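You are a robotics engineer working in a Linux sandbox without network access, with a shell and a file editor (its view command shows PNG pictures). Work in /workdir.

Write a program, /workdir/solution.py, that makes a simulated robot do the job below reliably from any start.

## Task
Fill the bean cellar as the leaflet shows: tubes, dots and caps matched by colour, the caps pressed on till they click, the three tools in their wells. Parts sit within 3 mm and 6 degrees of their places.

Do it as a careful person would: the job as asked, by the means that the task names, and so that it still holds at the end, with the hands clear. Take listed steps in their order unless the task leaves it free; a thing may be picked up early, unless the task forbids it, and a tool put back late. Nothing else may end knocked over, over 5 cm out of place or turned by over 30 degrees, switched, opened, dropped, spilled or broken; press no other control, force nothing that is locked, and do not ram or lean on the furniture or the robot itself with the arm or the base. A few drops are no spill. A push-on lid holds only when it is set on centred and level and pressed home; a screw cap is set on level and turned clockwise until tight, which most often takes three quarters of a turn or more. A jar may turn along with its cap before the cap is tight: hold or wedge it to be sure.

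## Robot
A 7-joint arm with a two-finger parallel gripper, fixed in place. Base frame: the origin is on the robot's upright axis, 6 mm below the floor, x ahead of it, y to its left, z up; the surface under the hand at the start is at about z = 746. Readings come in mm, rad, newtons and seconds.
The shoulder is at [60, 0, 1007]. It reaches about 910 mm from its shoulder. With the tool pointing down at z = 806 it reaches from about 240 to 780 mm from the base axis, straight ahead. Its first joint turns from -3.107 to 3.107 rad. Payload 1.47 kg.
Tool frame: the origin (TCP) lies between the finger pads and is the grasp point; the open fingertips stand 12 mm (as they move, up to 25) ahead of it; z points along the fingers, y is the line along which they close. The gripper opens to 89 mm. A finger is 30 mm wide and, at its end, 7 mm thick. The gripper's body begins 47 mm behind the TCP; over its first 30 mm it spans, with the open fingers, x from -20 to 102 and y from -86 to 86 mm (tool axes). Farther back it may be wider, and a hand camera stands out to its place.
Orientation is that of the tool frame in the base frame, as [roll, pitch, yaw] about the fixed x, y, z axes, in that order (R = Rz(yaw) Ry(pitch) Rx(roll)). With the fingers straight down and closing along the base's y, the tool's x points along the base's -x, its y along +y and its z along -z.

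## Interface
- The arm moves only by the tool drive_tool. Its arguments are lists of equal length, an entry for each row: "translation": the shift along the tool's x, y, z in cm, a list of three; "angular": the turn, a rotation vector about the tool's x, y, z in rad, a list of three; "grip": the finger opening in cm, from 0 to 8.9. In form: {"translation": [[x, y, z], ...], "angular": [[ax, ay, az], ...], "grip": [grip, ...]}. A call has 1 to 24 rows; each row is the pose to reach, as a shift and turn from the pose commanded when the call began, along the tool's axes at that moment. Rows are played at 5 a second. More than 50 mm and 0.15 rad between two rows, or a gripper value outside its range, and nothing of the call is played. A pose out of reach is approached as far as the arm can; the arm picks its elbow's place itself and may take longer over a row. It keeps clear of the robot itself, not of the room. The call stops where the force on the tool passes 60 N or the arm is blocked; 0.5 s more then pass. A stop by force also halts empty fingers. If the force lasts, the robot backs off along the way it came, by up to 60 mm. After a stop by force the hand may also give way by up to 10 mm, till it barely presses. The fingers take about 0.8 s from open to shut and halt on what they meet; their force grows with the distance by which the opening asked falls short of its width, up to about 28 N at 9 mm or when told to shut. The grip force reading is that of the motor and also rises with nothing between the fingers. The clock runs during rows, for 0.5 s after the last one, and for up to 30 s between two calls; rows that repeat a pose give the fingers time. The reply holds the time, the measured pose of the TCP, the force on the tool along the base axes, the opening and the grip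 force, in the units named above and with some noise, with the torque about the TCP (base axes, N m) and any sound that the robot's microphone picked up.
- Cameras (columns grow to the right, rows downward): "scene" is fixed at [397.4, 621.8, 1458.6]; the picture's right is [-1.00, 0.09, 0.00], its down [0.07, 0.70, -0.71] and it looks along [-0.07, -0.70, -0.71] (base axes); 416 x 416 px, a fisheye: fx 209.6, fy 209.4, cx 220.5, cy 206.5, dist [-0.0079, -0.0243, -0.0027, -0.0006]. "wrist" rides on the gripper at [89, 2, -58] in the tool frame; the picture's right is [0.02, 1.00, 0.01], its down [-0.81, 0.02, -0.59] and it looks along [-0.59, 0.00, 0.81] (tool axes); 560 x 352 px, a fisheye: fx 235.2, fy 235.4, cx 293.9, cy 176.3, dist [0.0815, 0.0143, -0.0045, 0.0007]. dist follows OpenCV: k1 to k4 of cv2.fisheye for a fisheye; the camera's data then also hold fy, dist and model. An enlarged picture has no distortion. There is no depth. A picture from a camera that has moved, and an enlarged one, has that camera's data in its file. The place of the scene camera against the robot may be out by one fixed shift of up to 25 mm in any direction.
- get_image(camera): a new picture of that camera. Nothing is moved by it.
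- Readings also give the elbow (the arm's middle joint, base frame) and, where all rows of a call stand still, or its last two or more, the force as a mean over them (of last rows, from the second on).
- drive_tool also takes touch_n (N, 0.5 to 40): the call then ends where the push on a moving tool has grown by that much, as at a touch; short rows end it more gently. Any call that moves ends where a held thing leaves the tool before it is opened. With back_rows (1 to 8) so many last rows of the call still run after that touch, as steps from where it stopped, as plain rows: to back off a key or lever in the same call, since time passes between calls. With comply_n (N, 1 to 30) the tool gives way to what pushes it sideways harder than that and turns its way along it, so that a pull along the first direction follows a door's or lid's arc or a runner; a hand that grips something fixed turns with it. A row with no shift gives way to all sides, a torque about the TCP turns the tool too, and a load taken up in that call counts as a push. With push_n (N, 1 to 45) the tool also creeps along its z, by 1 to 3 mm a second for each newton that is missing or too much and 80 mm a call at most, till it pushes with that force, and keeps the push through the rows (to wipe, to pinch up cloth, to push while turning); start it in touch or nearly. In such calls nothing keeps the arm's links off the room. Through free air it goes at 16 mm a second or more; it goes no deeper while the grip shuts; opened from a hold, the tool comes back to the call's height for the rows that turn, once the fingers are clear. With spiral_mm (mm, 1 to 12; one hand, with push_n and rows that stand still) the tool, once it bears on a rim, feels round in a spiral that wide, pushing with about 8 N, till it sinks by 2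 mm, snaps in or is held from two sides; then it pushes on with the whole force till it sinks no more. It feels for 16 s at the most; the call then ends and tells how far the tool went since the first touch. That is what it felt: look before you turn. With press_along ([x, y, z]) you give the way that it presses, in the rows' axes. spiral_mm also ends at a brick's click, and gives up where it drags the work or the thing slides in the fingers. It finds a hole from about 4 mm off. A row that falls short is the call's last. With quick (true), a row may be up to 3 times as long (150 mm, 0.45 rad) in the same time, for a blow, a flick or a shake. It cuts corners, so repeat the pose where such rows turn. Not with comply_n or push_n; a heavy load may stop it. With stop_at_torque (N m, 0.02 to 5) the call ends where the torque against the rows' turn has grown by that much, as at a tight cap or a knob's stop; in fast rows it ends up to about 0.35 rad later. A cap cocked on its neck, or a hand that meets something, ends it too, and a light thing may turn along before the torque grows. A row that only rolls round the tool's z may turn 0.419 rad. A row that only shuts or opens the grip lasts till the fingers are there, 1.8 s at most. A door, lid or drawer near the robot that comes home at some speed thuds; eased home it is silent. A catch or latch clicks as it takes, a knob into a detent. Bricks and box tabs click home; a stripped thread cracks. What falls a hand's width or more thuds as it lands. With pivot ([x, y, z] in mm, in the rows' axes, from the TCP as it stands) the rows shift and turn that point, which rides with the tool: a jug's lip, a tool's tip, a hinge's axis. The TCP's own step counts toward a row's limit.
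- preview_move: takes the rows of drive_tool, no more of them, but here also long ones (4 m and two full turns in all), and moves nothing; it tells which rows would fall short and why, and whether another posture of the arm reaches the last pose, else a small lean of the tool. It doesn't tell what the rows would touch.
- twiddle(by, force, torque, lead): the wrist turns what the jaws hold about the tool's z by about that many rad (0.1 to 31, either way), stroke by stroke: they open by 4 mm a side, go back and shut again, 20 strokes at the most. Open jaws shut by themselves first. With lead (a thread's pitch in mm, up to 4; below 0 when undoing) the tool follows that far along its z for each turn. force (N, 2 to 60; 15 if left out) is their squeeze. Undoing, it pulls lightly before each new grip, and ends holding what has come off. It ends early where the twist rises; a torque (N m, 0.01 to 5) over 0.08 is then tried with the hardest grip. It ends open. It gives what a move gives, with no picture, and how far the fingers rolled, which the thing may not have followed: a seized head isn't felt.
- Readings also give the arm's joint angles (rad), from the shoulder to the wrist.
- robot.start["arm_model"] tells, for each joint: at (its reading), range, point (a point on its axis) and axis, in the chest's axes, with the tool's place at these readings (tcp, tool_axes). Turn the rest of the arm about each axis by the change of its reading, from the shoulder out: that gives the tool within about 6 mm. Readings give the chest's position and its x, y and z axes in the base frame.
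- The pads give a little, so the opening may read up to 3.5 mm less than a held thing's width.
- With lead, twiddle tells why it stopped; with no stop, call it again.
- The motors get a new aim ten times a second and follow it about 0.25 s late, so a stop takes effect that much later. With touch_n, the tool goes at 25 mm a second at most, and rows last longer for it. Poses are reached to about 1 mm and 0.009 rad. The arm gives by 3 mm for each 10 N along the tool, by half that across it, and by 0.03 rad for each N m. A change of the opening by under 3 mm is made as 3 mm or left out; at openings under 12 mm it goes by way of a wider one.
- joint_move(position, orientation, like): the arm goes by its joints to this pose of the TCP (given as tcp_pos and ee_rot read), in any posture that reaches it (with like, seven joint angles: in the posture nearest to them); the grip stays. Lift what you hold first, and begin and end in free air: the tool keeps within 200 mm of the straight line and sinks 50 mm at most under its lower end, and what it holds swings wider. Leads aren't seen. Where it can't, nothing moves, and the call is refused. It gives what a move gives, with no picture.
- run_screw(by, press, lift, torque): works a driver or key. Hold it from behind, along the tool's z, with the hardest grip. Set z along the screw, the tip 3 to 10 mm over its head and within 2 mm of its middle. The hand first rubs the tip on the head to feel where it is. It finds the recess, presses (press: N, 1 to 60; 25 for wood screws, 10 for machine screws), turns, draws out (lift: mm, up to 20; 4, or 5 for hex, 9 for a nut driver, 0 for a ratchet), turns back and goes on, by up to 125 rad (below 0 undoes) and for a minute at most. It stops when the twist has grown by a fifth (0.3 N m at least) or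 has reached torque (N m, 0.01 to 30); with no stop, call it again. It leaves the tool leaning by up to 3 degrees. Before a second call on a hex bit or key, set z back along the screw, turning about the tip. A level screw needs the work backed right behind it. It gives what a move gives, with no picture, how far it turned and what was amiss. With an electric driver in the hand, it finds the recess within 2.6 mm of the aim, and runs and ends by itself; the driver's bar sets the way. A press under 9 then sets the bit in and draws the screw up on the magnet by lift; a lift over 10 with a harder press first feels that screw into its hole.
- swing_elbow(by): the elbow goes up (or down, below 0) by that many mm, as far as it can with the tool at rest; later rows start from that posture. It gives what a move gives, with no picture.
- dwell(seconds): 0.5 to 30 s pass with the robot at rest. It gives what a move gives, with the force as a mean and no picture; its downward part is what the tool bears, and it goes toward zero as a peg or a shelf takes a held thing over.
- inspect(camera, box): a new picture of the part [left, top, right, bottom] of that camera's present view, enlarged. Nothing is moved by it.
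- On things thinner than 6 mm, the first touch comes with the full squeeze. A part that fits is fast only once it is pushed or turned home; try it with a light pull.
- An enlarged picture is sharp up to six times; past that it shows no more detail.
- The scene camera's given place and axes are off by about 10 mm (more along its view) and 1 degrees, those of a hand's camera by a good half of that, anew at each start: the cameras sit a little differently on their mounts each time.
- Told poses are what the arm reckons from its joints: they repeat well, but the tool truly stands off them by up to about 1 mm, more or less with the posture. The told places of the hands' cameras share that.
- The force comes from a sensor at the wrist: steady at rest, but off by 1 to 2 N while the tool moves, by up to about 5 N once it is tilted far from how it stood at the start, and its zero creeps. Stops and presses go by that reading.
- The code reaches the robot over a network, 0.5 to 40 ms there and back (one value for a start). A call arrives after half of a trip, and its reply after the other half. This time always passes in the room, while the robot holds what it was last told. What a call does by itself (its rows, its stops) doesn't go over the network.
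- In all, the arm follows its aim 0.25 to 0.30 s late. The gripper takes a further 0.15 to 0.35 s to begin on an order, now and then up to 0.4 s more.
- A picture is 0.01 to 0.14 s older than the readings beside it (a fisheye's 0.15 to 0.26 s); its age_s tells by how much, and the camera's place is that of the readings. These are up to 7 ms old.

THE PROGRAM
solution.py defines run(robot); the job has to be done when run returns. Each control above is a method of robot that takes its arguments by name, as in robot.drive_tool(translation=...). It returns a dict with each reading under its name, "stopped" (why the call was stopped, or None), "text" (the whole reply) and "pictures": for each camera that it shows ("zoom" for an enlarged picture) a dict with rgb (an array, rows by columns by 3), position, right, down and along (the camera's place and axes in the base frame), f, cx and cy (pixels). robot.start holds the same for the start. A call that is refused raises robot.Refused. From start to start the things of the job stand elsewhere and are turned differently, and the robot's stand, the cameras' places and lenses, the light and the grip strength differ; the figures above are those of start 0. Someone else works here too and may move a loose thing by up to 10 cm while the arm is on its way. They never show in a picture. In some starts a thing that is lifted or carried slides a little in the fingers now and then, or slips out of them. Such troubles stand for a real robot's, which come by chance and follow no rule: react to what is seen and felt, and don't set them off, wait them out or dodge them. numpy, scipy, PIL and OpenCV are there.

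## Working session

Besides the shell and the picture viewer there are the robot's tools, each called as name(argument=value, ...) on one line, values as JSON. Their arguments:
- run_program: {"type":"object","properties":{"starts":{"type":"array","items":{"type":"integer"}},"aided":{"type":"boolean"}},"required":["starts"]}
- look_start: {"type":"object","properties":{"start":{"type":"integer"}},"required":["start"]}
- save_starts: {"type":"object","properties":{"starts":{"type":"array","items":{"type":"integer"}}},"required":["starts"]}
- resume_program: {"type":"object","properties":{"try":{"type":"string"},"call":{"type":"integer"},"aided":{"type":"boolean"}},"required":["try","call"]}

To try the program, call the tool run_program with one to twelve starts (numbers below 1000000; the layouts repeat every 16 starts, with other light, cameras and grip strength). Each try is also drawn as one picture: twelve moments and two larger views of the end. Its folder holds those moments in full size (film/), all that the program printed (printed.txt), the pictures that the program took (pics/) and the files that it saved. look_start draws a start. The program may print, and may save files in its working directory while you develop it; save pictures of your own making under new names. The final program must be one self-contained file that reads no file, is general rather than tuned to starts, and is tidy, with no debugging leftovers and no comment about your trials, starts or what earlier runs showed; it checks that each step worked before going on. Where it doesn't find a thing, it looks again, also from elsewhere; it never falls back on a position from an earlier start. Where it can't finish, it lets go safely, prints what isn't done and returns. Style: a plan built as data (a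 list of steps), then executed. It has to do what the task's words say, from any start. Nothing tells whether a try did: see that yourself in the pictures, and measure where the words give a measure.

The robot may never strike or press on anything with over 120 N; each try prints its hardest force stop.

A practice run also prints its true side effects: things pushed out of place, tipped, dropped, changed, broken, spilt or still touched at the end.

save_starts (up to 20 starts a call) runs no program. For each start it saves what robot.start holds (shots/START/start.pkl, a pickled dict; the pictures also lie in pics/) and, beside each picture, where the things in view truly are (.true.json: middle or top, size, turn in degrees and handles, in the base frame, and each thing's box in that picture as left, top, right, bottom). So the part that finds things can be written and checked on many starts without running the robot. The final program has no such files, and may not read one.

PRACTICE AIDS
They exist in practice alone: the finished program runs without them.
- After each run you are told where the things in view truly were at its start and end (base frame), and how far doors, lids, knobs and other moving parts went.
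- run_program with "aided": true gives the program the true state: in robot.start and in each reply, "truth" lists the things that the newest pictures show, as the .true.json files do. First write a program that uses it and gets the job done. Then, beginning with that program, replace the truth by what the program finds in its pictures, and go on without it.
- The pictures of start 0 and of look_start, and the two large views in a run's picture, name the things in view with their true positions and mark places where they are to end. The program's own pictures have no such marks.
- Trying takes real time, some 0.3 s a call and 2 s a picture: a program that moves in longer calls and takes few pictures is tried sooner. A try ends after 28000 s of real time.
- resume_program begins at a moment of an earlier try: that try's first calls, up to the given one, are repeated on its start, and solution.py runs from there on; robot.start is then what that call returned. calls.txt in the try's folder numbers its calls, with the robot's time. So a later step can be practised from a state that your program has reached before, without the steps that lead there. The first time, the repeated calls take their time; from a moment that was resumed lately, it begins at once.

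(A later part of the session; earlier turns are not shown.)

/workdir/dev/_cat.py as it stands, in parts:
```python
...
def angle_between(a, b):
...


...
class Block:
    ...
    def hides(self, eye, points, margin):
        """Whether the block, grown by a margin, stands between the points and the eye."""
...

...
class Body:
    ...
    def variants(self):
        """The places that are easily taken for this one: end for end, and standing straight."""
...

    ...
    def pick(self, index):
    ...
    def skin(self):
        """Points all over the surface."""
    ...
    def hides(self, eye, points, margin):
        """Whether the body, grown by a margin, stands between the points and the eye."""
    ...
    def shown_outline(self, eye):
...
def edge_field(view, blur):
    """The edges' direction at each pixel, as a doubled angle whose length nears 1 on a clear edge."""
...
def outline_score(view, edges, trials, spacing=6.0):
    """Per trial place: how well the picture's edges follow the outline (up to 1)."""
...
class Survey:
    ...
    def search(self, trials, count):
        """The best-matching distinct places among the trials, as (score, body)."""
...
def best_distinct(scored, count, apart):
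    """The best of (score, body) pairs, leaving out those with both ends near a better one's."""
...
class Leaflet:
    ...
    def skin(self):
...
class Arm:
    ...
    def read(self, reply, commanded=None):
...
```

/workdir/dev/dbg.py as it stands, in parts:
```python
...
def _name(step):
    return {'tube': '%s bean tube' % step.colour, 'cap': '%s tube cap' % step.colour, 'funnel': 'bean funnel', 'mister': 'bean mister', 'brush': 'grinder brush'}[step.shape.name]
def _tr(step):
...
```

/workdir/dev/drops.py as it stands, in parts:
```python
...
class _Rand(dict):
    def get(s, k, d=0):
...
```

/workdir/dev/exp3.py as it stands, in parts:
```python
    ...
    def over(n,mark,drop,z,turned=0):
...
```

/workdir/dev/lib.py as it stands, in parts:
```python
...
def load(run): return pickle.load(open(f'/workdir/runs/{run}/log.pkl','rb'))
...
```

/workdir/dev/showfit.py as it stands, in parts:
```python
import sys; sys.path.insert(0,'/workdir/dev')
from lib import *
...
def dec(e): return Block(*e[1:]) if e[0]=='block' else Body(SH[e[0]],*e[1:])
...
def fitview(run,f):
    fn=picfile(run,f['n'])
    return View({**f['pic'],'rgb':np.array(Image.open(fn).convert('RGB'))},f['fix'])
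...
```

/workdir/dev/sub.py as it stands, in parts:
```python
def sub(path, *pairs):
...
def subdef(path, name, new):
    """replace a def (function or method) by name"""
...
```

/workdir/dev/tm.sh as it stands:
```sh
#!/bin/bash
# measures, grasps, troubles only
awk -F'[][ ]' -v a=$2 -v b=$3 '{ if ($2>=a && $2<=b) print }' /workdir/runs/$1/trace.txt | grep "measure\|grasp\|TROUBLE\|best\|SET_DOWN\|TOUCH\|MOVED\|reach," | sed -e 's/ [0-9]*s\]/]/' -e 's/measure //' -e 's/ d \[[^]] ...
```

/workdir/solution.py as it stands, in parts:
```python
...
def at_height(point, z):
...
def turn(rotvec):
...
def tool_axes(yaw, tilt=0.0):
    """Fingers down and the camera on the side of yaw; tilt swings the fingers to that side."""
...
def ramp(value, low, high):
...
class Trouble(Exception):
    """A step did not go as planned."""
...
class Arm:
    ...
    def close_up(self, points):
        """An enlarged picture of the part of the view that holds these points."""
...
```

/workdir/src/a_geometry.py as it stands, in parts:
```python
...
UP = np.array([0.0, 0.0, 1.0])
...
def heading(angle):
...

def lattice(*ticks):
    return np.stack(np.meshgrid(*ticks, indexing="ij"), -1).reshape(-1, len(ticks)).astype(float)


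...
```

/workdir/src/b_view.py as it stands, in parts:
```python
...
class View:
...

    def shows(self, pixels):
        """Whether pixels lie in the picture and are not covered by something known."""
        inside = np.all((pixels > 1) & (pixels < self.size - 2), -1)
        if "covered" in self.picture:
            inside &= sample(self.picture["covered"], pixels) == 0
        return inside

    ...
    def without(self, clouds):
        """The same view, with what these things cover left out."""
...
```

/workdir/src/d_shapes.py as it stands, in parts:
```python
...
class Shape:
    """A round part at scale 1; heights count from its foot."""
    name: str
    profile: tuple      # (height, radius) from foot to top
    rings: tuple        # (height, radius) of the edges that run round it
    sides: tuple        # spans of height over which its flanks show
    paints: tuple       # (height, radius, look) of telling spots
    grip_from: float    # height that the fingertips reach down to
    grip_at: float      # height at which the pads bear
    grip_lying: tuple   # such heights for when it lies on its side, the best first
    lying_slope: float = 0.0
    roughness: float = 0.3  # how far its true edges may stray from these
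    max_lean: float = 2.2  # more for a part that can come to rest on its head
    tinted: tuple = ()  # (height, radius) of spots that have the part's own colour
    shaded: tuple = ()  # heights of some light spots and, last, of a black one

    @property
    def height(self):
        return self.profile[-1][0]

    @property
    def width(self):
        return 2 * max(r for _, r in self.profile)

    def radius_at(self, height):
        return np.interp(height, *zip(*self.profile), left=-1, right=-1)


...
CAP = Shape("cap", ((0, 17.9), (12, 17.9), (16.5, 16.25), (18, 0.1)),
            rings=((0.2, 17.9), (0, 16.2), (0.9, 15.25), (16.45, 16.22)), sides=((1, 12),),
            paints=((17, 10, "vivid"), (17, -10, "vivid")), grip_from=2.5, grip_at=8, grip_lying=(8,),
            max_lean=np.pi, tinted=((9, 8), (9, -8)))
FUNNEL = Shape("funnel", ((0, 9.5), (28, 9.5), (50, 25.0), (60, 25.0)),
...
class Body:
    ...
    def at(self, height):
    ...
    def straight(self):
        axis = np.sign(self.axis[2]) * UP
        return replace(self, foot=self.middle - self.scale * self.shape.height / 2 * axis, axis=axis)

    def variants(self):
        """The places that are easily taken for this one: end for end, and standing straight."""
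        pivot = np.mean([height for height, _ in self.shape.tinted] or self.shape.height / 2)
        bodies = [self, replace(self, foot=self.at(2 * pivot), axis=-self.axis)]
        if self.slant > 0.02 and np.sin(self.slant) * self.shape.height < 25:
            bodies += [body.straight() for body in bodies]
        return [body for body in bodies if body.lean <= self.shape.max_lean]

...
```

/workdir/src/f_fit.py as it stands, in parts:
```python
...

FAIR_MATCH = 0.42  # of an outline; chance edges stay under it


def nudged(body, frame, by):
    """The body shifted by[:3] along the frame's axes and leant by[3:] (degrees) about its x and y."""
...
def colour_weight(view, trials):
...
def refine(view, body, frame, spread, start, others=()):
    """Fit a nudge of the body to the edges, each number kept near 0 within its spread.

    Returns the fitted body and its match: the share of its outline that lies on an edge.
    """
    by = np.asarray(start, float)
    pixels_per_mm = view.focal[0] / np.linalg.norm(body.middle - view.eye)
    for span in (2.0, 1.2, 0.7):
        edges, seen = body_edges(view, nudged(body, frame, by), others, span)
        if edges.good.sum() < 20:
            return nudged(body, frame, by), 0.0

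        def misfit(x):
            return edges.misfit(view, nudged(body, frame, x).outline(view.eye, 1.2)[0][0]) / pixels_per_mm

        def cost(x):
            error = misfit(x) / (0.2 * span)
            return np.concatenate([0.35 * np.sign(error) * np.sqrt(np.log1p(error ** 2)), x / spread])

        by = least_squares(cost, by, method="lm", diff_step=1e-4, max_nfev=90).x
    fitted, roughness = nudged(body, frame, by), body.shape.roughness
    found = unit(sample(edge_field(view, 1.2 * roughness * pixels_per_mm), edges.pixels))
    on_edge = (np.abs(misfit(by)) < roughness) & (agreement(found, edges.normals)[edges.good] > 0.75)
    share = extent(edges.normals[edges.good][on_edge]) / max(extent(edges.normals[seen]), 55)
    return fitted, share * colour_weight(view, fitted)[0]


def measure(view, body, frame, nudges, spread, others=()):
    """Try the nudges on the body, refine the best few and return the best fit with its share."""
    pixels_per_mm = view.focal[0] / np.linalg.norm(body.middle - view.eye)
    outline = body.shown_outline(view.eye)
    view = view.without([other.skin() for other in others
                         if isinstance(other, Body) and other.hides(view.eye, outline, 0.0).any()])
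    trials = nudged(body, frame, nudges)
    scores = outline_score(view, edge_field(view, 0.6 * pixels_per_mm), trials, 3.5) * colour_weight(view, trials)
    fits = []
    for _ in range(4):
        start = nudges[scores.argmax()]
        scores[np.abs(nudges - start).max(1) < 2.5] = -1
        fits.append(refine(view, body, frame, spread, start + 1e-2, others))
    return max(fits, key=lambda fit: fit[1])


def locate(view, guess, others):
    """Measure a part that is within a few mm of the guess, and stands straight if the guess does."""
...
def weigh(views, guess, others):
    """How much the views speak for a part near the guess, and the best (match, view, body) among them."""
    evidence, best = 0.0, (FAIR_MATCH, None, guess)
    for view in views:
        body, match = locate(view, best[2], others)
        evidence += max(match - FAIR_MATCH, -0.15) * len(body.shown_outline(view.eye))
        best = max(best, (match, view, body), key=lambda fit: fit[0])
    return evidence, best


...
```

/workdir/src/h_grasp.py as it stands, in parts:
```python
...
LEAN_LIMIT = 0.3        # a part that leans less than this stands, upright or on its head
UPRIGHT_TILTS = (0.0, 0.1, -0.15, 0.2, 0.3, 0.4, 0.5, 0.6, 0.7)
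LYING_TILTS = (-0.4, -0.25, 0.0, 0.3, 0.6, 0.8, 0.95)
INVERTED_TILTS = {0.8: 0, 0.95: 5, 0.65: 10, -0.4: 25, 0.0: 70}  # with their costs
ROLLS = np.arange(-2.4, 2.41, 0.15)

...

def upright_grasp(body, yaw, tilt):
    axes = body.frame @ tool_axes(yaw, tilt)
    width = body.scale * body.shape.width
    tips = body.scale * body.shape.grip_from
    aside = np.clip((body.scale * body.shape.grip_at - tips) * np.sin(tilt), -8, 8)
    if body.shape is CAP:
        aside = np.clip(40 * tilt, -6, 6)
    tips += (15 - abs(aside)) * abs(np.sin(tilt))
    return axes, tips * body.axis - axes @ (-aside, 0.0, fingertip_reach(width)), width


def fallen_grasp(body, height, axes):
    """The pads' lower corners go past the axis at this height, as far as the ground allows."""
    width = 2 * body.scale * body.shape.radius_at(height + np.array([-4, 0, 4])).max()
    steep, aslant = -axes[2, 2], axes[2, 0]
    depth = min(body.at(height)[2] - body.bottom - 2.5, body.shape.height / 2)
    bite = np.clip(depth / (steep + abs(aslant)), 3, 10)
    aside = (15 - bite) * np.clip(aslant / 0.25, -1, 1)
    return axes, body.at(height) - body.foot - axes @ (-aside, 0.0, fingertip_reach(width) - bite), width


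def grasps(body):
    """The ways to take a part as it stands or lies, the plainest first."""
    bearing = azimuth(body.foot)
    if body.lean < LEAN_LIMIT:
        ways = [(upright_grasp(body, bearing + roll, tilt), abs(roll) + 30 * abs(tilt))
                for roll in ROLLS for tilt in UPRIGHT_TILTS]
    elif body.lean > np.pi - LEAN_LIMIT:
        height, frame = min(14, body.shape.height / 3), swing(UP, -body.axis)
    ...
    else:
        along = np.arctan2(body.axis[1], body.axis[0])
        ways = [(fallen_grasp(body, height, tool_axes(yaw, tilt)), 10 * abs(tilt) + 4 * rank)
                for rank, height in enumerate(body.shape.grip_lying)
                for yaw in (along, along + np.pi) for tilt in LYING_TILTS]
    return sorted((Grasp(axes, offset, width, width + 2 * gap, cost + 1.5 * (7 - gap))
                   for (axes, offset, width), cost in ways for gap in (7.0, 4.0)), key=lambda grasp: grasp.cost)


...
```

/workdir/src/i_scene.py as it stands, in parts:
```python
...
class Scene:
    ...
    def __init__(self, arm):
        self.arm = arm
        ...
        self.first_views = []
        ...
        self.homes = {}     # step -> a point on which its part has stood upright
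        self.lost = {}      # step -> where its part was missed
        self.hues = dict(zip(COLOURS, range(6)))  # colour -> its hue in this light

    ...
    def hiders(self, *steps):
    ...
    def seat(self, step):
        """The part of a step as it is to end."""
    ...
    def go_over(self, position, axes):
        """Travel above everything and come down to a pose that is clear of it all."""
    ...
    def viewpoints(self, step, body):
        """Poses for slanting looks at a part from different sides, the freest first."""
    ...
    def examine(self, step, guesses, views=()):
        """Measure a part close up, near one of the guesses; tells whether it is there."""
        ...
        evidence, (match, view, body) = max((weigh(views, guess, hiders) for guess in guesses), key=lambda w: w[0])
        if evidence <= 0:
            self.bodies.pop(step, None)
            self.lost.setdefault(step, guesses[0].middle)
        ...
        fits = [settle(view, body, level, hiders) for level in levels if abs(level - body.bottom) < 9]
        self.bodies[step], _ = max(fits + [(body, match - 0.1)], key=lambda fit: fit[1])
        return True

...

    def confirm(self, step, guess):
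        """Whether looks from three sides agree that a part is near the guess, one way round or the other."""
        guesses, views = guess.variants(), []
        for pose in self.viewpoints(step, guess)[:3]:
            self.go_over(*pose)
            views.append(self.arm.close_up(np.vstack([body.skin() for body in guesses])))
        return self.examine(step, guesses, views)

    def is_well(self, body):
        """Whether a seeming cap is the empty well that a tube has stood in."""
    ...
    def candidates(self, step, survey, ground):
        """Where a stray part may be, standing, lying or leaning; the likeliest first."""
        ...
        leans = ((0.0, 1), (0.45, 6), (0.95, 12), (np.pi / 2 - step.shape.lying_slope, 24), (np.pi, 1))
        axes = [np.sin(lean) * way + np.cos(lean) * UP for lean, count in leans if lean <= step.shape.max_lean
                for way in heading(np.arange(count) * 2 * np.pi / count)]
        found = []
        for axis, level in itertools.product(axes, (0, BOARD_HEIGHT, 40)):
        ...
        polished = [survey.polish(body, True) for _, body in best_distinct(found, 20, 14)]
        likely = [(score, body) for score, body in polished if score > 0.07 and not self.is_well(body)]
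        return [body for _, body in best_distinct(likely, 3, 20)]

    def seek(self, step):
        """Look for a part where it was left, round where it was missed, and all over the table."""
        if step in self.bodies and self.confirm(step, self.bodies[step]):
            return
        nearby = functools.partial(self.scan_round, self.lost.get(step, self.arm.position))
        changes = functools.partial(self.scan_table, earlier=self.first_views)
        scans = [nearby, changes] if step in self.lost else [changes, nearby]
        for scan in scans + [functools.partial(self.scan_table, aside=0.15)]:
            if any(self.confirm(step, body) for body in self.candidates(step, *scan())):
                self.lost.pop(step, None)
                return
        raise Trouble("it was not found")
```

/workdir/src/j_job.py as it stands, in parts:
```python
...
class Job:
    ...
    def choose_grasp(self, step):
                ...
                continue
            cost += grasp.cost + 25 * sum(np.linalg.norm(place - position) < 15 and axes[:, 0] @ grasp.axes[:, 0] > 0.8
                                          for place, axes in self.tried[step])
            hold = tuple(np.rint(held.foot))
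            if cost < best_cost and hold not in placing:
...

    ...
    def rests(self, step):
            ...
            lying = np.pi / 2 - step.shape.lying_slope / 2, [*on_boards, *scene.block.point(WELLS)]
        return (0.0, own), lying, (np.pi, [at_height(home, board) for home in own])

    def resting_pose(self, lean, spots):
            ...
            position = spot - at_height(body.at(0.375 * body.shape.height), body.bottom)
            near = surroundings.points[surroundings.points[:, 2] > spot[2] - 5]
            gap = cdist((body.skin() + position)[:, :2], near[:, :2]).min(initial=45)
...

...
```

View /tmp/m.png

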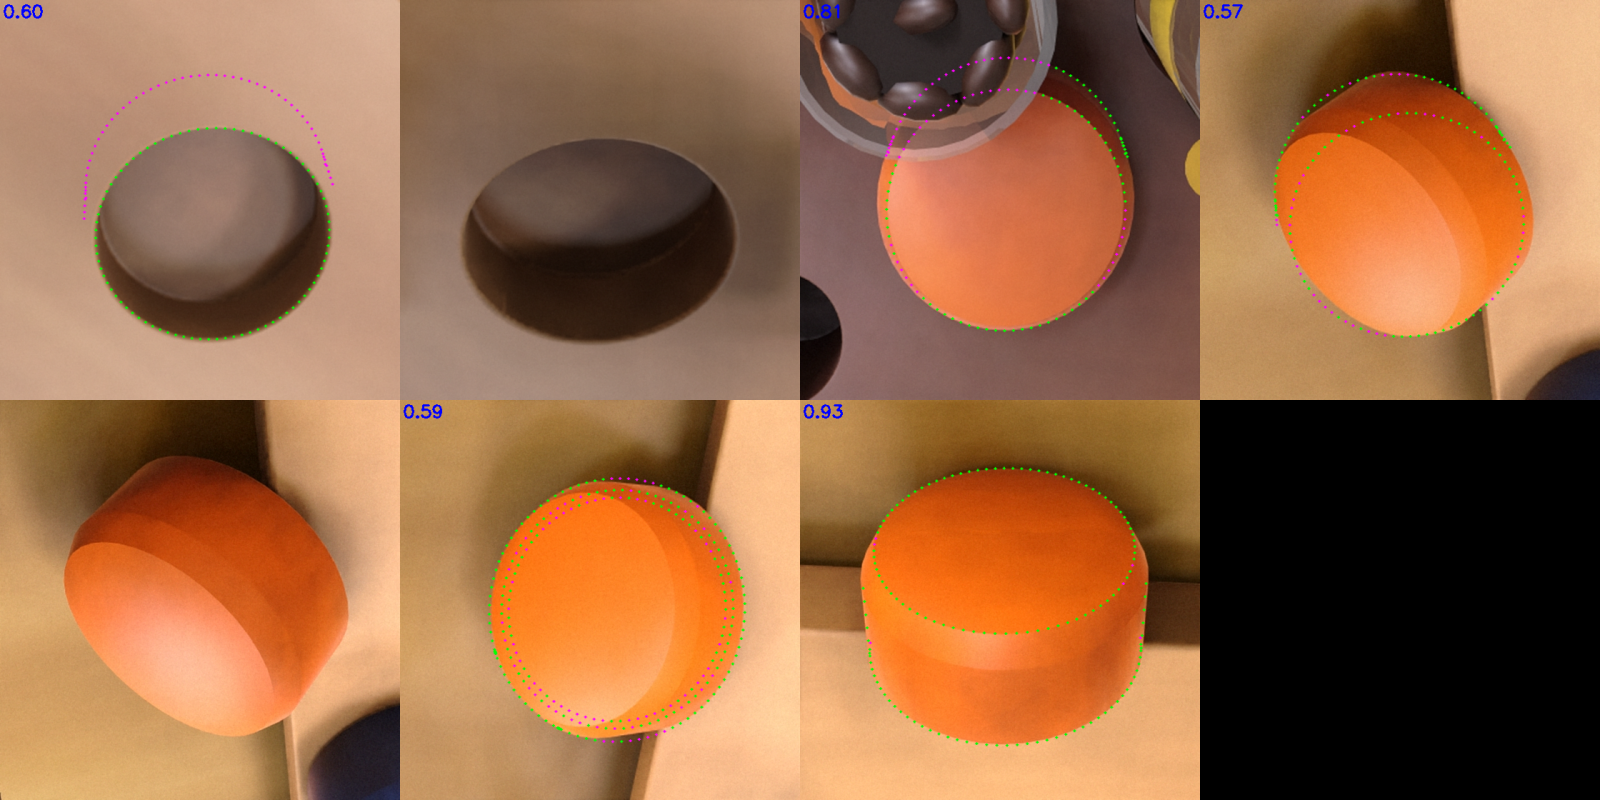

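```bash
cd /workdir; sed -n 30,92p src/a_geometry.py; sed -n 1,81p src/b_view.py | grep -n "def \|class "; python3 - <<'E'
import sys; sys.path.insert(0,'dev')
from sub import *
sub('src/f_fit.py',('''def measure(view, body, frame, nudges, spread, others=()):
    """Try the nudges on the body, refine the best few and return the best fit with its share."""
    pixels_per_mm = view.focal[0] / np.linalg.norm(body.middle - view.eye)
    outline = body.shown_outline(view.eye)
    view = view.without([other.skin() for other in others
                         if isinstance(other, Body) and other.hides(view.eye, outline, 0.0).any()])
    trials = nudged(body, frame, nudges)
    scores = outline_score(view, edge_field(view, 0.6 * pixels_per_mm), trials, 3.5) * colour_weight(view, trials)
''','''def unobstructed(view, body, others):
    """The view without the parts that stand in front of the body."""
    outline = body.shown_outline(view.eye)
    return view.without([other.skin() for other in others
                         if isinstance(other, Body) and other.hides(view.eye, outline, 0.0).any()])


def likely_turns(views, guess, others):
    """The few places that suit the views best, for a part that is near the guess but may be turned any way."""
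    views = [unobstructed(view, guess, others) for view in views]
    fields = [edge_field(view, view.pixels_per_mm(guess.middle)) for view in views]

    def best(trials):
        scores = sum(outline_score(view, edges, trials) for view, edges in zip(views, fields))
        return scores.max(), trials.pick(scores.argmax())

    def polish(body):
        for size in (2.0, 2.0, 1.0, 1.0):
            score, body = best(nudged(body, body.frame, size * lattice(*[(-1, 0, 1)] * 3, *[(-3, 0, 3)] * 2)))
        return score, body

    middles = guess.middle + lattice(*[np.arange(-5, 5.1, 2.5)] * 2, np.arange(-9, 9.1, 3))
    reach = guess.scale * guess.shape.height / 2
    rough = [best(replace(guess, foot=middles - reach * axis, axis=axis)) for axis in directions(0.35)]
    return [body for _, body in best_distinct([polish(body) for _, body in best_distinct(rough, 8, 4)], 2, 4)]


def measure(view, body, frame, nudges, spread, others=()):
    """Try the nudges on the body, refine the best few and return the best fit with its share."""
    view, trials = unobstructed(view, body, others), nudged(body, frame, nudges)
    edges = edge_field(view, 0.6 * view.pixels_per_mm(body.middle))
    scores = outline_score(view, edges, trials, 3.5) * colour_weight(view, trials)
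'''),('''    pixels_per_mm = view.focal[0] / np.linalg.norm(body.middle - view.eye)
    for span''','''    pixels_per_mm = view.pixels_per_mm(body.middle)
    for span'''))
sub('src/b_view.py',('''    def shows(self''','''    def pixels_per_mm(self, point):
        return self.focal[0] / np.linalg.norm(point - self.eye)

    def shows(self'''))
sub('src/a_geometry.py',('''def lattice(''','''def directions(spacing):
    """Unit vectors all round, about this angle apart."""
    leans = np.linspace(0, np.pi, round(np.pi / spacing) + 1)
    counts = np.maximum(np.rint(2 * np.pi * np.sin(leans) / spacing), 1)
    return cones(zip(leans, counts))


def cones(rings):
    """Unit vectors spread evenly round the vertical, for each (lean, count)."""
    return [np.sin(lean) * way + np.cos(lean) * UP
            for lean, count in rings for way in heading(np.arange(count) * 2 * np.pi / count)]


def lattice('''))
E
cat > dev/t21.py <<'E'
import sys; sys.path.insert(0,'/workdir/dev')
from showfit import *
from multiprocessing import Pool
def one(a):
    run,F=a
    V=[fitview(run,f) for f in F]; g=dec(F[0]['guess']); o=[dec(x) for x in F[0]['others']]
    t=F[0]['truth'].get(F[0]['step'].replace(' cap',' tube cap'))
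    near=bool(t) and np.linalg.norm(g.middle-t['centre'])<20
    t0=time.time(); G=likely_turns(V,g,o); dt=time.time()-t0
    out=[]
    for gs in (g.variants(),G):
        e,(m,v,b)=max((weigh(V,x,o) for x in gs),key=lambda w:w[0])
        ms=[locate(v,b,o)[1] for v in V]
        out.append('%s /%3.0f d%3.0f'%(np.round(ms,2),np.degrees(b.lean),np.linalg.norm(b.middle-t['centre']) if t else -1))
    return near,'%s %d T%s | %s | %s %.0fs'%(run[:3]+run[9:],F[0]['n'],t['tilt'] if near else '-',*out,dt)
jobs=[]; seen=set()
for p in sorted(glob.glob('runs/02[45]*/fits.pkl')):
    run=p.split('/')[1]; fits=pickle.load(open(p,'rb'))
    i=0
    while i<len(fits):
        f=fits[i]
        if f['where']=='confirm' and f['fit'][0]=='cap':
            F=[f]; i+=1
            while i<len(fits) and len(F)<3 and fits[i]['where']=='confirm' and fits[i]['n']>F[-1]['n']: F.append(fits[i]); i+=1
            while i<len(fits) and fits[i]['n']<=F[-1]['n']: i+=1
            k=(run,tuple(np.rint(dec(f['guess']).middle/25)))
            if k not in seen: seen.add(k); jobs.append((run,F))
        else: i+=1
print(len(jobs))
for n,r in sorted(Pool(4).map(one,jobs)): print(r)
E
nproc; timeout 570 python3 dev/t21.py
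```

```text
def unit(vector):
    return vector / np.maximum(np.linalg.norm(vector, axis=-1, keepdims=True), 1e-12)


def heading(angle):
    return np.stack([np.cos(angle), np.sin(angle), np.zeros_like(angle)], -1)


def azimuth(point):
    return np.arctan2(point[1] - SHOULDER[1], point[0] - SHOULDER[0])


def radius(point):
    return np.hypot(point[0] - SHOULDER[0], point[1] - SHOULDER[1])


def polar(angle, distance, z):
    return at_height(SHOULDER + distance * heading(angle), z)


def at_height(point, z):
    return np.array([point[0], point[1], z])


def turn(rotvec):
    return Rotation.from_rotvec(rotvec).as_matrix()


def angle_between(a, b):
    return np.arctan2(np.linalg.norm(np.cross(a, b)), a @ b)


def swing(a, b):
    """The least rotation that takes direction a to direction b."""
    return turn(unit(np.cross(a, b)) * angle_between(a, b))


def tool_axes(yaw, tilt=0.0):
    """Fingers down and the camera on the side of yaw; tilt swings the fingers to that side."""
    return Rotation.from_euler("xyz", [np.pi, -tilt, yaw]).as_matrix()


def yaw_of(axes):
    return np.arctan2(axes[1, 1], axes[0, 1]) + np.pi / 2


def lattice(*ticks):
    return np.stack(np.meshgrid(*ticks, indexing="ij"), -1).reshape(-1, len(ticks)).astype(float)


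def ramp(value, low, high):
    return np.clip((value - low) / (high - low), 0, 1).astype(np.float32)


def peaks(score, spacing, count, floor):
    """(row, column) of the highest local maxima of a map."""
    rows, cols = np.nonzero((score == ndimage.maximum_filter(score, spacing)) & (score > floor))
    order = np.argsort(-score[rows, cols])[:count]
    return list(zip(rows[order], cols[order]))


4:class View:
7:    def __init__(self, picture, fix=np.zeros(6)):
17:    def project(self, points):
27:    def shows(self, pixels):
34:    def cover(self, clouds):
42:    def without(self, clouds):
47:def sight_lines(eye, points):
52:def sample(image, pixels):
61:def edge_profiles(view, points, outward, span):
74:def crest(strength, offsets):
2
61
024117 687 T- | [0.33] / 49 d 25 | [0.82] / 30 d 21 2s
024122 675 T- | [0.12] / 84 d 94 | [0.1] /116 d103 1s
024123 743 T- | [0.12] / 85 d186 | [0.21] /125 d175 1s
024124 419 T- | [0.07] / 68 d528 | [0.22] / 82 d527 1s
024124 431 T- | [0.07] / 63 d595 | [0.23] / 83 d602 1s
024124 545 T- | [0.25] / 84 d201 | [0.33] / 14 d191 2s
024124 704 T- | [0.19] /  0 d189 | [0.46] / 71 d195 1s
024124 719 T- | [0.16] /108 d165 | [0.25] / 71 d165 2s
024124 735 T- | [0.13] /109 d168 | [0.39] / 69 d175 1s
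024124 768 T- | [0.61] /  3 d345 | [0.82] / 19 d346 1s
025128 364 T- | [0.51] /180 d668 | [0.76] / 19 d668 2s
025128 422 T- | [0.04] / 68 d 89 | [0.04] / 84 d 92 1s
025128 491 T- | [0.6] /  0 d666 | [0.68] / 33 d663 1s
025131 621 T- | [0.37] / 84 d 83 | [0.41] /141 d 69 1s
025134 309 T- | [0.27] / 84 d 92 | [0.09] / 91 d105 2s
025134 321 T- | [0.31] / 89 d 53 | [0.37] /115 d 50 1s
025134 333 T- | [0.18] / 84 d 72 | [0.07] / 89 d 85 1s
025134 358 T- | [0.15] /126 d542 | [0.43] / 61 d553 1s
025134 366 T- | [0.03] / 52 d548 | [0.02] /113 d543 1s
025134 380 T- | [0.09] / 55 d382 | [0.33] / 82 d378 1s
025143 419 T- | [0.15] / 78 d402 | [0.33] / 81 d393 2s
024117 445 T0 | [0.96] /  0 d  2 | [0.96] /  0 d  2 1s
024117 602 T0 | [0.97] /  0 d  3 | [0.92] /  6 d  5 1s
024119 597 T0 | [0.04] /109 d 14 | [0.43] /173 d 14 1s
024119 609 T0 | [0.07] / 94 d 16 | [0.47] /169 d 20 1s
024119 629 T0 | [0.94] /  0 d  4 | [0.94] /  0 d  4 1s
024120 334 T0 | [0.99] /  0 d  2 | [0.99] /  0 d  2 1s
024122 453 T0 | [0.64] /180 d 11 | [0.6] /168 d 20 1s
024122 533 T180 | [0.82] /180 d  1 | [0.83] /180 d  2 1s
024122 609 T0 | [0.97] /  1 d  1 | [0.97] /  1 d  1 2s
024122 694 T0 | [0.99] /  0 d  1 | [0.99] /  0 d  2 1s
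024123 566 T0 | [0.61] /172 d  8 | [0.91] / 32 d 21 1s
024123 630 T180 | [0.79] /179 d  2 | [0.82] /179 d  1 1s
024123 664 T0 | [0.93] /  0 d  4 | [0.94] /  4 d  2 1s
024123 762 T0 | [0.82] /  0 d  1 | [0.68] / 19 d  4 1s
024123 850 T0 | [0.94] /  0 d  1 | [0.94] /  0 d  1 2s
024124 372 T180 | [0.88] /177 d  3 | [0.85] /180 d  2 1s
024124 463 T0 | [1.] /  0 d  1 | [1.] /  6 d  3 1s
024124 566 T180 | [0.84] /180 d  1 | [0.87] /179 d  1 2s
024124 806 T0 | [0.97] /  0 d  1 | [0.97] /  0 d  1 1s
025125 324 T0 | [0.97] /  0 d 10 | [0.99] /  0 d 10 1s
025125 525 T0 | [0.97] /  0 d  2 | [0.97] /  0 d  2 1s
025128 442 T0 | [0.96] /  0 d  2 | [0.96] /  0 d  2 1s
025128 676 T0 | [0.96] /  0 d  5 | [0.97] /  0 d  5 1s
025128 805 T0 | [0.98] /  0 d  5 | [0.97] /  0 d  5 1s
025129 379 T0 | [0.95] /  0 d  5 | [0.96] /  0 d  5 1s
025129 468 T0 | [0.98] /  0 d  1 | [0.98] /  0 d  1 1s
025129 551 T0 | [0.97] /  0 d  7 | [0.97] /  0 d  7 2s
025129 633 T0 | [0.6] /172 d 15 | [0.65] /140 d 26 1s
025130 316 T0 | [0.99] /  0 d  3 | [0.99] /  0 d  3 1s
025130 404 T0 | [0.95] /  0 d  6 | [0.95] /  0 d  6 1s
025130 438 T0 | [0.98] /  0 d  3 | [0.8] / 11 d  3 1s
025130 744 T0 | [0.96] /  0 d  4 | [0.95] /  0 d  5 2s
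025131 387 T40 | [0.48] /177 d  6 | [0.58] / 17 d 16 1s
025131 504 T90 | [0.34] /  0 d  2 | [0.6] / 87 d  5 1s
025131 639 T0 | [0.97] /  0 d  3 | [0.97] /  0 d  3 2s
025131 729 T0 | [0.97] /  0 d  4 | [0.64] /163 d  8 1s
025134 505 T0 | [0.98] /  0 d  1 | [0.97] /  0 d  1 1s
025143 441 T0 | [0.97] /  0 d  2 | [0.97] /  1 d  2 1s
025143 570 T0 | [0.97] /  0 d  4 | [0.53] /169 d  2 1s
025143 732 T0 | [0.67] / 42 d 25 | [1.] /  5 d 15 1s
```

```bash
cd /workdir; sed -i "s/fn=picfile(run,f\['n'\])/fn=picfile(run,f['pic'].get('n',f['n']))/" dev/showfit.py; python3 - <<'E'
import sys; sys.path.insert(0,'dev')
from sub import *
sub('dev/t21.py',("fits[i]['n']>F[-1]['n']","fits[i]['pic']['n']>F[-1]['pic']['n']"),
("        out.append('%s /%3.0f d%3.0f'%(np.round(ms,2),","""        j=np.mean([outline_score(unobstructed(v,b,o),edge_field(v,v.pixels_per_mm(b.middle)),nudged(gs[0],np.eye(3),np.zeros((1,5))))[0] for v in V])
        out.append('%.2f %s /%3.0f d%3.0f'%(j,np.round(ms,2),"""),(" %.0fs'%(run","'%(run"),(",*out,dt)",",*out)"))
E
timeout 570 python3 dev/t21.py > /tmp/o.txt; grep -v "T0 .*0\.9.*0\.9.*|.*0\.9.*0\.9.*/  [0-2]" /tmp/o.txt; grep  "T0 .*0\.9.*0\.9.*|.*0\.9.*0\.9.*/  [0-2]" /tmp/o.txt | cut -d'|' -f3 | cut -c1-5 | sort | tr '\n' ' '
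```

```text
61
024117 687 T- | -0.07 [0.05 0.04 0.38] / 49 d 25 | 0.36 [0.33 0.61 0.43] /147 d  7
024122 675 T- | 0.00 [0.12 0.05 0.11] / 84 d 94 | 0.32 [0.2  0.14 0.23] / 15 d 87
024123 743 T- | -0.01 [0.17 0.12 0.11] /  0 d186 | 0.33 [0.19 0.15 0.21] / 12 d176
024124 419 T- | 0.14 [0.21 0.11 0.11] / 68 d528 | 0.49 [0.24 0.25 0.32] / 80 d523
024124 431 T- | 0.14 [0.18 0.11 0.11] / 63 d595 | 0.45 [0.09 0.07 0.21] / 81 d589
024124 545 T- | 0.02 [0.21 0.22 0.27] /  0 d201 | 0.34 [0.35 0.18 0.39] / 12 d194
024124 704 T- | 0.39 [0.38 0.28 0.29] /113 d189 | 0.60 [0.19 0.32 0.35] / 73 d181
024124 719 T- | 0.44 [0.32 0.23 0.33] /108 d165 | 0.59 [0.34 0.19 0.25] / 73 d166
024124 735 T- | 0.52 [0.39 0.35 0.31] / 71 d168 | 0.53 [0.36 0.31 0.26] / 70 d173
024124 768 T- | 0.27 [0.61 0.6  0.6 ] /  0 d345 | 0.83 [0.84 0.61 0.61] / 20 d344
025128 364 T- | -0.00 [0.6 0.6 0.6] /  0 d668 | 0.67 [0.43 0.41 0.44] /168 d669
025128 422 T- | -0.03 [0. 0. 0.] / 68 d 89 | 0.25 [0.   0.01 0.03] /108 d 86
025128 491 T- | 0.57 [0.6 0.6 0.6] /  0 d670 | 0.80 [0.45 0.42 0.43] /171 d670
025131 621 T- | 0.05 [0.35 0.33 0.28] /  0 d 83 | 0.19 [0.25 0.56 0.19] / 34 d 72
025134 309 T- | 0.10 [0.08 0.06 0.29] / 84 d 92 | 0.52 [0.08 0.15 0.15] / 70 d101
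025134 321 T- | -0.05 [0.16 0.14 0.18] /  0 d 53 | 0.48 [0.22 0.12 0.35] / 93 d 58
025134 333 T- | 0.29 [0.07 0.12 0.4 ] / 90 d 65 | 0.47 [0.1  0.08 0.05] / 73 d 84
025134 358 T- | -0.09 [0.15] /126 d542 | 0.71 [0.43] / 61 d553
025134 366 T- | 0.17 [0.03 0.01] /  0 d548 | 0.46 [0.06 0.04] /120 d558
025134 380 T- | 0.01 [0.32 0.23 0.05] / 55 d382 | 0.50 [0.24 0.25 0.32] / 66 d387
025143 419 T- | 0.24 [0.39 0.56 0.19] /  0 d404 | 0.53 [0.36 0.25 0.21] / 82 d393
024119 597 T0 | 0.13 [0.39 0.31 0.13] /  0 d 14 | 0.85 [0.98 0.97 0.93] /  0 d  1
024119 609 T0 | 0.06 [0.11 0.34 0.03] /  0 d 16 | 0.80 [0.97 0.98 0.95] /  0 d  1
024122 533 T180 | 0.90 [0.83 0.64 0.82] /179 d  1 | 0.92 [0.83 0.63 0.82] /180 d  1
024123 630 T180 | 0.87 [0.78 0.76 0.78] /170 d  2 | 0.91 [0.81 0.8  0.81] /180 d  1
024123 762 T0 | 0.77 [0.86 0.95 0.82] /  0 d  0 | 0.86 [0.84 0.94 0.81] /  0 d  0
024124 372 T180 | 0.92 [0.88 0.86 0.88] /179 d  2 | 0.93 [0.85 0.89 0.86] /179 d  2
024124 566 T180 | 0.78 [0.86 0.88 0.85] /179 d  1 | 0.92 [0.85 0.87 0.84] /179 d  1
025131 387 T40 | 0.55 [0.6  0.73 0.54] /  9 d  4 | 0.83 [0.91 0.97 0.92] / 40 d  1
025131 504 T90 | 0.60 [0.68 0.83 0.58] / 90 d  2 | 0.72 [0.69 0.82 0.58] / 90 d  2
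 0.79  0.87  0.89  0.89  0.89  0.89  0.90  0.90  0.90  0.90  0.90  0.90  0.91  0.91  0.91  0.91  0.91  0.91  0.92  0.92  0.92  0.92  0.92  0.92  0.93  0.93  0.93  0.93  0.93  0.94  0.94 
```

```bash
cd /workdir; python3 - <<'E'
import sys; sys.path.insert(0,'dev')
from sub import *
sub('src/f_fit.py',('''    middles = guess.middle + lattice(*[np.arange(-5, 5.1, 2.5)] * 2, np.arange(-9, 9.1, 3))
    reach = guess.scale * guess.shape.height / 2
    rough = [best(replace(guess, foot=middles - reach * axis, axis=axis)) for axis in directions(0.35)]
''','''    shifts = lattice(*[np.arange(-7.5, 7.6, 2.5)] * 2, np.arange(-9, 9.1, 3))
    rough = [best(replace(body, foot=body.foot + shifts)) for body in guess.lookalikes()]
'''),('"""The few places that suit the views best, for a part that is near the guess but may be turned any way."""','"""The two places that suit all the views best, for a part that is near the guess but may be turned otherwise."""'),
('def likely_turns','def likely_places'))
sub('src/d_shapes.py',('''    def variants(self):''','''    def turned(self, axis, pivot):
        return replace(self, foot=self.at(pivot) - self.scale * pivot * axis, axis=axis)

    def lookalikes(self):
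        """The places that are easily taken for this one: end for end or, if it is squat, turned any way."""
        if self.shape.height < 1.5 * self.shape.width:
            return [self.turned(axis, self.shape.height / 2) for axis in directions(0.35)]
        pivot = np.mean([height for height, _ in self.shape.tinted] or self.shape.height / 2)
        axes = [self.frame @ axis for axis in cones([(0, 1), (0.2, 6), (np.pi - 0.2, 6), (np.pi, 1)])]
        return [self.turned(axis, pivot) for axis in axes if angle_between(axis, UP) <= self.shape.max_lean]

    def variants(self):'''))
sub('dev/t21.py',("likely_turns","likely_places"),("f['fit'][0]=='cap'","f['fit'][0]!='cap'"),
("F[0]['step'].replace(' cap',' tube cap')","{'funnel':'bean funnel','mister':'bean mister','brush':'grinder brush'}.get(F[0]['step'],F[0]['step'].replace(' tube',' bean tube'))"),("<20","<30"))
E
timeout 570 python3 dev/t21.py > /tmp/o.txt; python3 - <<'E'
import re,numpy as np
A=[]
for l in open('/tmp/o.txt').read().splitlines()[1:]:
    h,a,b=l.split('|'); r=[]
    for x in (a,b):
        ms=[float(v) for v in re.search(r'\[(.*)\]',x).group(1).split()]; d=float(x.split('d')[1]); lean=float(x.split('/')[1].split('d')[0])
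        t=h.split('T')[1].strip(); ok=0<=d<5 and (t=='-' or abs(lean-float(t))<8)
        acc=sum(max(m-.42,-.15) for m in ms)>0
        r.append((ok,acc))
    A.append(r)
    if r[0]!=r[1] or r[1][0]!=r[1][1]: print(l)
import collections
for i in (0,1): print(collections.Counter(a[i] for a in A))
E
```

```text
Counter()
Counter()
```

```bash
cd /workdir; cat /tmp/o.txt | head; sed -i 's/Pool(4)/Pool(2)/; s/02\[45\]/025/' dev/t21.py; (time OMP_NUM_THREADS=1 OPENBLAS_NUM_THREADS=1 python3 -u dev/t21.py > /tmp/o.txt) 2>&1 | grep real;  cat > dev/t21s.py <<'E'
import re,numpy as np
A=[]
for l in open('/tmp/o.txt').read().splitlines()[1:]:
    h,a,b=l.split('|'); r=[]
    for x in (a,b):
        ms=[float(v) for v in re.search(r'\[(.*)\]',x).group(1).split()]; d=float(x.split('d')[1]); lean=float(x.split('/')[1].split('d')[0])
        t=h.split('T')[1].strip(); ok=0<=d<5 and (t=='-' or abs(lean-float(t))<8)
        acc=sum(max(m-.42,-.15) for m in ms)>0
        r.append((ok,acc))
    A.append(r)
    if r[0]!=r[1] or r[1][0]!=r[1][1]: print(l)
import collections
for i in (0,1): print(collections.Counter(a[i] for a in A))
E
python3 dev/t21s.py
```

```text
129
real	7m9.804s
025134 896 T- | 0.12 [0.17 0.31 0.21] / 39 d 39 | 0.50 [0.3  0.29 0.85] / 17 d 40
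025126 722 T88 | 0.32 [0.82 0.79 0.84] / 83 d 10 | 0.60 [0.82 0.81 0.85] / 83 d 10
025126 744 T88 | 0.57 [0.85 0.81 0.84] / 85 d  8 | 0.60 [0.84 0.81 0.83] / 85 d  8
025128 1066 T88 | 0.32 [0.81 0.38 0.67] / 66 d 17 | 0.61 [0.83 0.86 0.85] / 89 d  4
025129 768 T88 | 0.28 [0.86 0.75 0.84] / 84 d  8 | 0.64 [0.85 0.75 0.84] / 90 d  1
025130 899 T73 | 0.13 [0.7  0.65 0.72] / 73 d  2 | 0.43 [0.27 0.27 0.23] / 86 d 18
025134 153 T180 | 0.40 [0.52 0.54 0.51] /  0 d 17 | 0.52 [0.53 0.53 0.51] /  0 d 16
Counter({(True, True): 32, (False, False): 16, (False, True): 5})
Counter({(True, True): 33, (False, False): 16, (False, True): 4})
```

```bash
cd /workdir; dev/tm.sh 025_start134 80 101 170 | grep -v confirm; dev/tm.sh 025_start134 154 185 150 | grep -v confirm | head; sed -n '/def rests/,/def put_back/p' src/j_job.py | head -5
```

```text
[85] grasp [180. 23. 152.] az 29 open 44 room 3.7
[88] reach_for tube 0.77 mid [703.6 319.1 751.1] /90 T[703 320 752]/90
[90] reach_for tube 0.81 mid [703.2 319.4 751.4] /90 T[703 320 752]/90
[92] reach_for tube 0.71 mid [702.2 320. 751.6] /90 T[703 320 752]/90
[94] SET_DOWN
[99] d 24 t2 [838.9 128.8 827.6] F [ 2 -1 -2] w 29.6 J [ 1.8 -1.6 0.7 0.8 1.2] row 18: TOUCH T[851 118 789]/179
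[101] TROUBLE hover held like this, there is no room for the hand at its place
[101] grasp [-180. 0. 75.] az 75 open 44 room 34.9
[156] grasp [180. -35. 43.] az 8 open 38 room 3.2
[159] reach_for tube 0.58 mid [850.4 116.6 767.1] /0 T[851 118 786]/180
[161] reach_for tube 0.59 mid [850.5 116.7 771.3] /0 T[851 118 786]/180
[163] reach_for tube 0.48 mid [850.9 117. 773.9] /1 T[851 118 786]/180
[170] gauge_held tube 0.45 mid [370.2 231.7 908.9] /2 T[371 232 918]/179
[175] gauge_held tube 0.56 mid [369.6 232.6 829.2] /0 T[370 233 841]/180
[179] MOVED red bean tube [370.0, 233.0, 799.0] [370.0, 233.0, 793.0] 180
[181] verify tube 0.65 mid [369.7 232.9 791.5] /0 T[370 233 793]/180
[181] grasp [180. -17. -4.] az 5 open 44 room 13.5
[185] reach_for tube 0.81 mid [808.6 60.9 785.5] /0 T[809 62 786]/0
    def rests(self, step):
        """The ways to leave a part for a while, the best first: its lean and the spots that it may rest on."""
        scene = self.scene
        board = scene.height(BOARD_HEIGHT)
        own = [scene.homes[step]] if step in scene.homes else []
```

```bash
cd /workdir; python3 - <<'E'
import sys; sys.path.insert(0,'dev')
from sub import *
subdef('src/d_shapes.py','variants','')
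sub('src/d_shapes.py',
 ('    roughness: float = 0.3  # how far its true edges may stray from these\n','    roughness: float = 0.3  # how far its true edges may stray from these\n    fair_match: float = 0.42  # of its outline; chance edges stay under it\n'),
 ('            max_lean=np.pi, tinted=((9, 8), (9, -8)))','            fair_match=0.63, max_lean=np.pi, tinted=((9, 8), (9, -8)))'),
 ('''        axis = np.sign(self.axis[2]) * UP
        return replace(self, foot=self.middle - self.scale * self.shape.height / 2 * axis, axis=axis)
''','''        return self.turned(np.sign(self.axis[2]) * UP, self.shape.height / 2)
'''))
sub('src/f_fit.py',('''
FAIR_MATCH = 0.42  # of an outline; chance edges stay under it

''','\n'),('(FAIR_MATCH, None, guess)','(guess.shape.fair_match, None, guess)'),('match - FAIR_MATCH','match - guess.shape.fair_match'))
sub('src/j_job.py',('spot[2] - 5]','spot[2] + 1]'),
 ('''        return (0.0, own), lying, (np.pi, [at_height(home, board) for home in own])
''','''        on_head = np.pi, [at_height(home, board) for home in own if step.shape.max_lean == np.pi]
        return (0.0, own), lying, on_head
'''),
 ('''            cost += grasp.cost + 25 * sum(np.linalg.norm(place - position) < 15 and axes[:, 0] @ grasp.axes[:, 0] > 0.8
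                                          for place, axes in self.tried[step])
''','''            cost += grasp.cost + sum(30 * ramp(np.linalg.norm(place - position), 120, 0)
                                     for place, axes in self.tried[step] if abs(axes[:, 1] @ grasp.axes[:, 1]) > 0.96)
'''))
sub('src/i_scene.py',
 ('''        self.lost = {}      # step -> where its part was missed
''','''        self.seen = {}      # step -> its part as it was last seen at rest
        self.lost = {}      # step -> where its part was missed
'''),
 ('''        self.bodies[step], _ = max(fits + [(body, match - 0.1)], key=lambda fit: fit[1])
''','''        self.bodies[step] = self.seen[step] = max(fits + [(body, match - 0.1)], key=lambda fit: fit[1])[0]
'''),
 ('        if evidence <= 0:\n','        if evidence <= 0 or self.is_well(body):\n'),
 ('''        axes = [np.sin(lean) * way + np.cos(lean) * UP for lean, count in leans if lean <= step.shape.max_lean
                for way in heading(np.arange(count) * 2 * np.pi / count)]
''','''        axes = cones((lean, count) for lean, count in leans if lean <= step.shape.max_lean)
'''),
 ('''        likely = [(score, body) for score, body in polished if score > 0.07 and not self.is_well(body)]
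        return [body for _, body in best_distinct(likely, 3, 20)]
''','''        return [body for score, body in best_distinct(polished, 4, 20) if score > 0.07]
'''),
 ('''        """Look for a part where it was left, round where it was missed, and all over the table."""
        if step in self.bodies and self.confirm(step, self.bodies[step]):
            return
        nearby = functools.partial(self.scan_round, self.lost.get(step, self.arm.position))
        changes = functools.partial(self.scan_table, earlier=self.first_views)
        scans = [nearby, changes] if step in self.lost else [changes, nearby]
        for scan in scans + [functools.partial(self.scan_table, aside=0.15)]:
            if any(self.confirm(step, body) for body in self.candidates(step, *scan())):
                self.lost.pop(step, None)
                return
        raise Trouble("it was not found")
''','''        if not any(self.confirm(step, guess) for guess in self.guesses(step)):
            raise Trouble("it was not found")
        self.lost.pop(step, None)
'''),
 ('''    def seek(self, step):
''','''    def guesses(self, step):
        """Where to look for a part: as it was left, in its place, round where it was missed, and all over."""
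        missed = self.lost.get(step, self.arm.position)
        nearby = functools.partial(self.scan_round, missed)
        changes = functools.partial(self.scan_table, earlier=self.first_views)
        scans = [nearby, changes] if step in self.lost or step in self.bodies else [changes, nearby]
        yield from filter(None, [self.bodies.get(step) or self.seen.get(step)])
        if np.hypot(*(missed - self.seat(step).foot)[:2]) < 60:
            yield self.seat(step)
        for scan in scans + [functools.partial(self.scan_table, aside=0.15)]:
            yield from self.candidates(step, *scan())

    def seek(self, step):
'''))
subdef('src/i_scene.py','confirm','''
    def confirm(self, step, guess):
        """Whether looks from three sides agree that a part is near the guess, however it is turned."""
        room, views = np.vstack([body.skin() for body in guess.lookalikes()]), []
        for pose in self.viewpoints(step, guess)[:3]:
            self.go_over(*pose)
            views.append(self.arm.close_up(room))
        return bool(views) and self.examine(step, [guess, *likely_places(views, guess, self.hiders(step))], views)
''')
sub('src/h_grasp.py',
 ('''UPRIGHT_TILTS = (0.0, 0.1, -0.15, 0.2, 0.3, 0.4, 0.5, 0.6, 0.7)
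''','''UPRIGHT_TILTS = (0.0, 0.1, -0.15, 0.2, 0.3, 0.4, 0.5, 0.6, 0.7)
EDGE_TILTS = (0.12, -0.12)  # for a hold with the pads' edges, where a part stands close by another
'''),
 ('''ROLLS = np.arange''','''SWIVELS = (0.0, 0.35, -0.35)  # of the hand round a lying part
ROLLS = np.arange'''),
 ('def upright_grasp(body, yaw, tilt):','def upright_grasp(body, yaw, tilt):'),
 ('''    if body.shape is CAP:
        aside = np.clip(40 * tilt, -6, 6)
    tips += (15 - abs(aside)) * abs(np.sin(tilt))
''','''    if tilt in EDGE_TILTS:
        aside = -9 * np.sign(tilt)
    elif body.shape is CAP:
        aside = np.clip(40 * tilt, -6, 6)
    tips += 15 * abs(np.sin(tilt)) - aside * np.sin(tilt)
'''),
 ('''    depth = min(body.at(height)[2] - body.bottom - 2.5, body.shape.height / 2)
''','''    depth = min(body.at(height)[2] - body.bottom - 2.5 - (width / 2 + 11) * abs(axes[2, 1]), body.shape.height / 2)
'''),
 ('''abs(roll) + 30 * abs(tilt))
                for roll in ROLLS for tilt in UPRIGHT_TILTS]''','''abs(roll) + 30 * abs(tilt) + 25 * (tilt in EDGE_TILTS))
                for roll in ROLLS for tilt in UPRIGHT_TILTS + EDGE_TILTS]'''),
 ('''        ways = [(fallen_grasp(body, height, tool_axes(yaw, tilt)), 10 * abs(tilt) + 4 * rank)
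                for rank, height in enumerate(body.shape.grip_lying)
                for yaw in (along, along + np.pi) for tilt in LYING_TILTS]
''','''        ways = [(fallen_grasp(body, height, turn(swivel * body.axis) @ tool_axes(yaw, tilt)),
                 10 * abs(tilt) + 4 * rank + 45 * abs(swivel))
                for rank, height in enumerate(body.shape.grip_lying)
                for yaw, tilt, swivel in itertools.product((along, along + np.pi), LYING_TILTS, SWIVELS)]
'''))
E
awk 'length>120{print FILENAME": "FNR}' src/*.py; dev/mk.sh dev/drops.py; python3 -m pyflakes solution.py 2>/dev/null | head -5; head -5 src/f_fit.py
```

```text
2022 solution.py
# ---------------------------------------------------------------- measuring parts


def nudged(body, frame, by):
    """The body shifted by[:3] along the frame's axes and leant by[3:] (degrees) about its x and y."""
```

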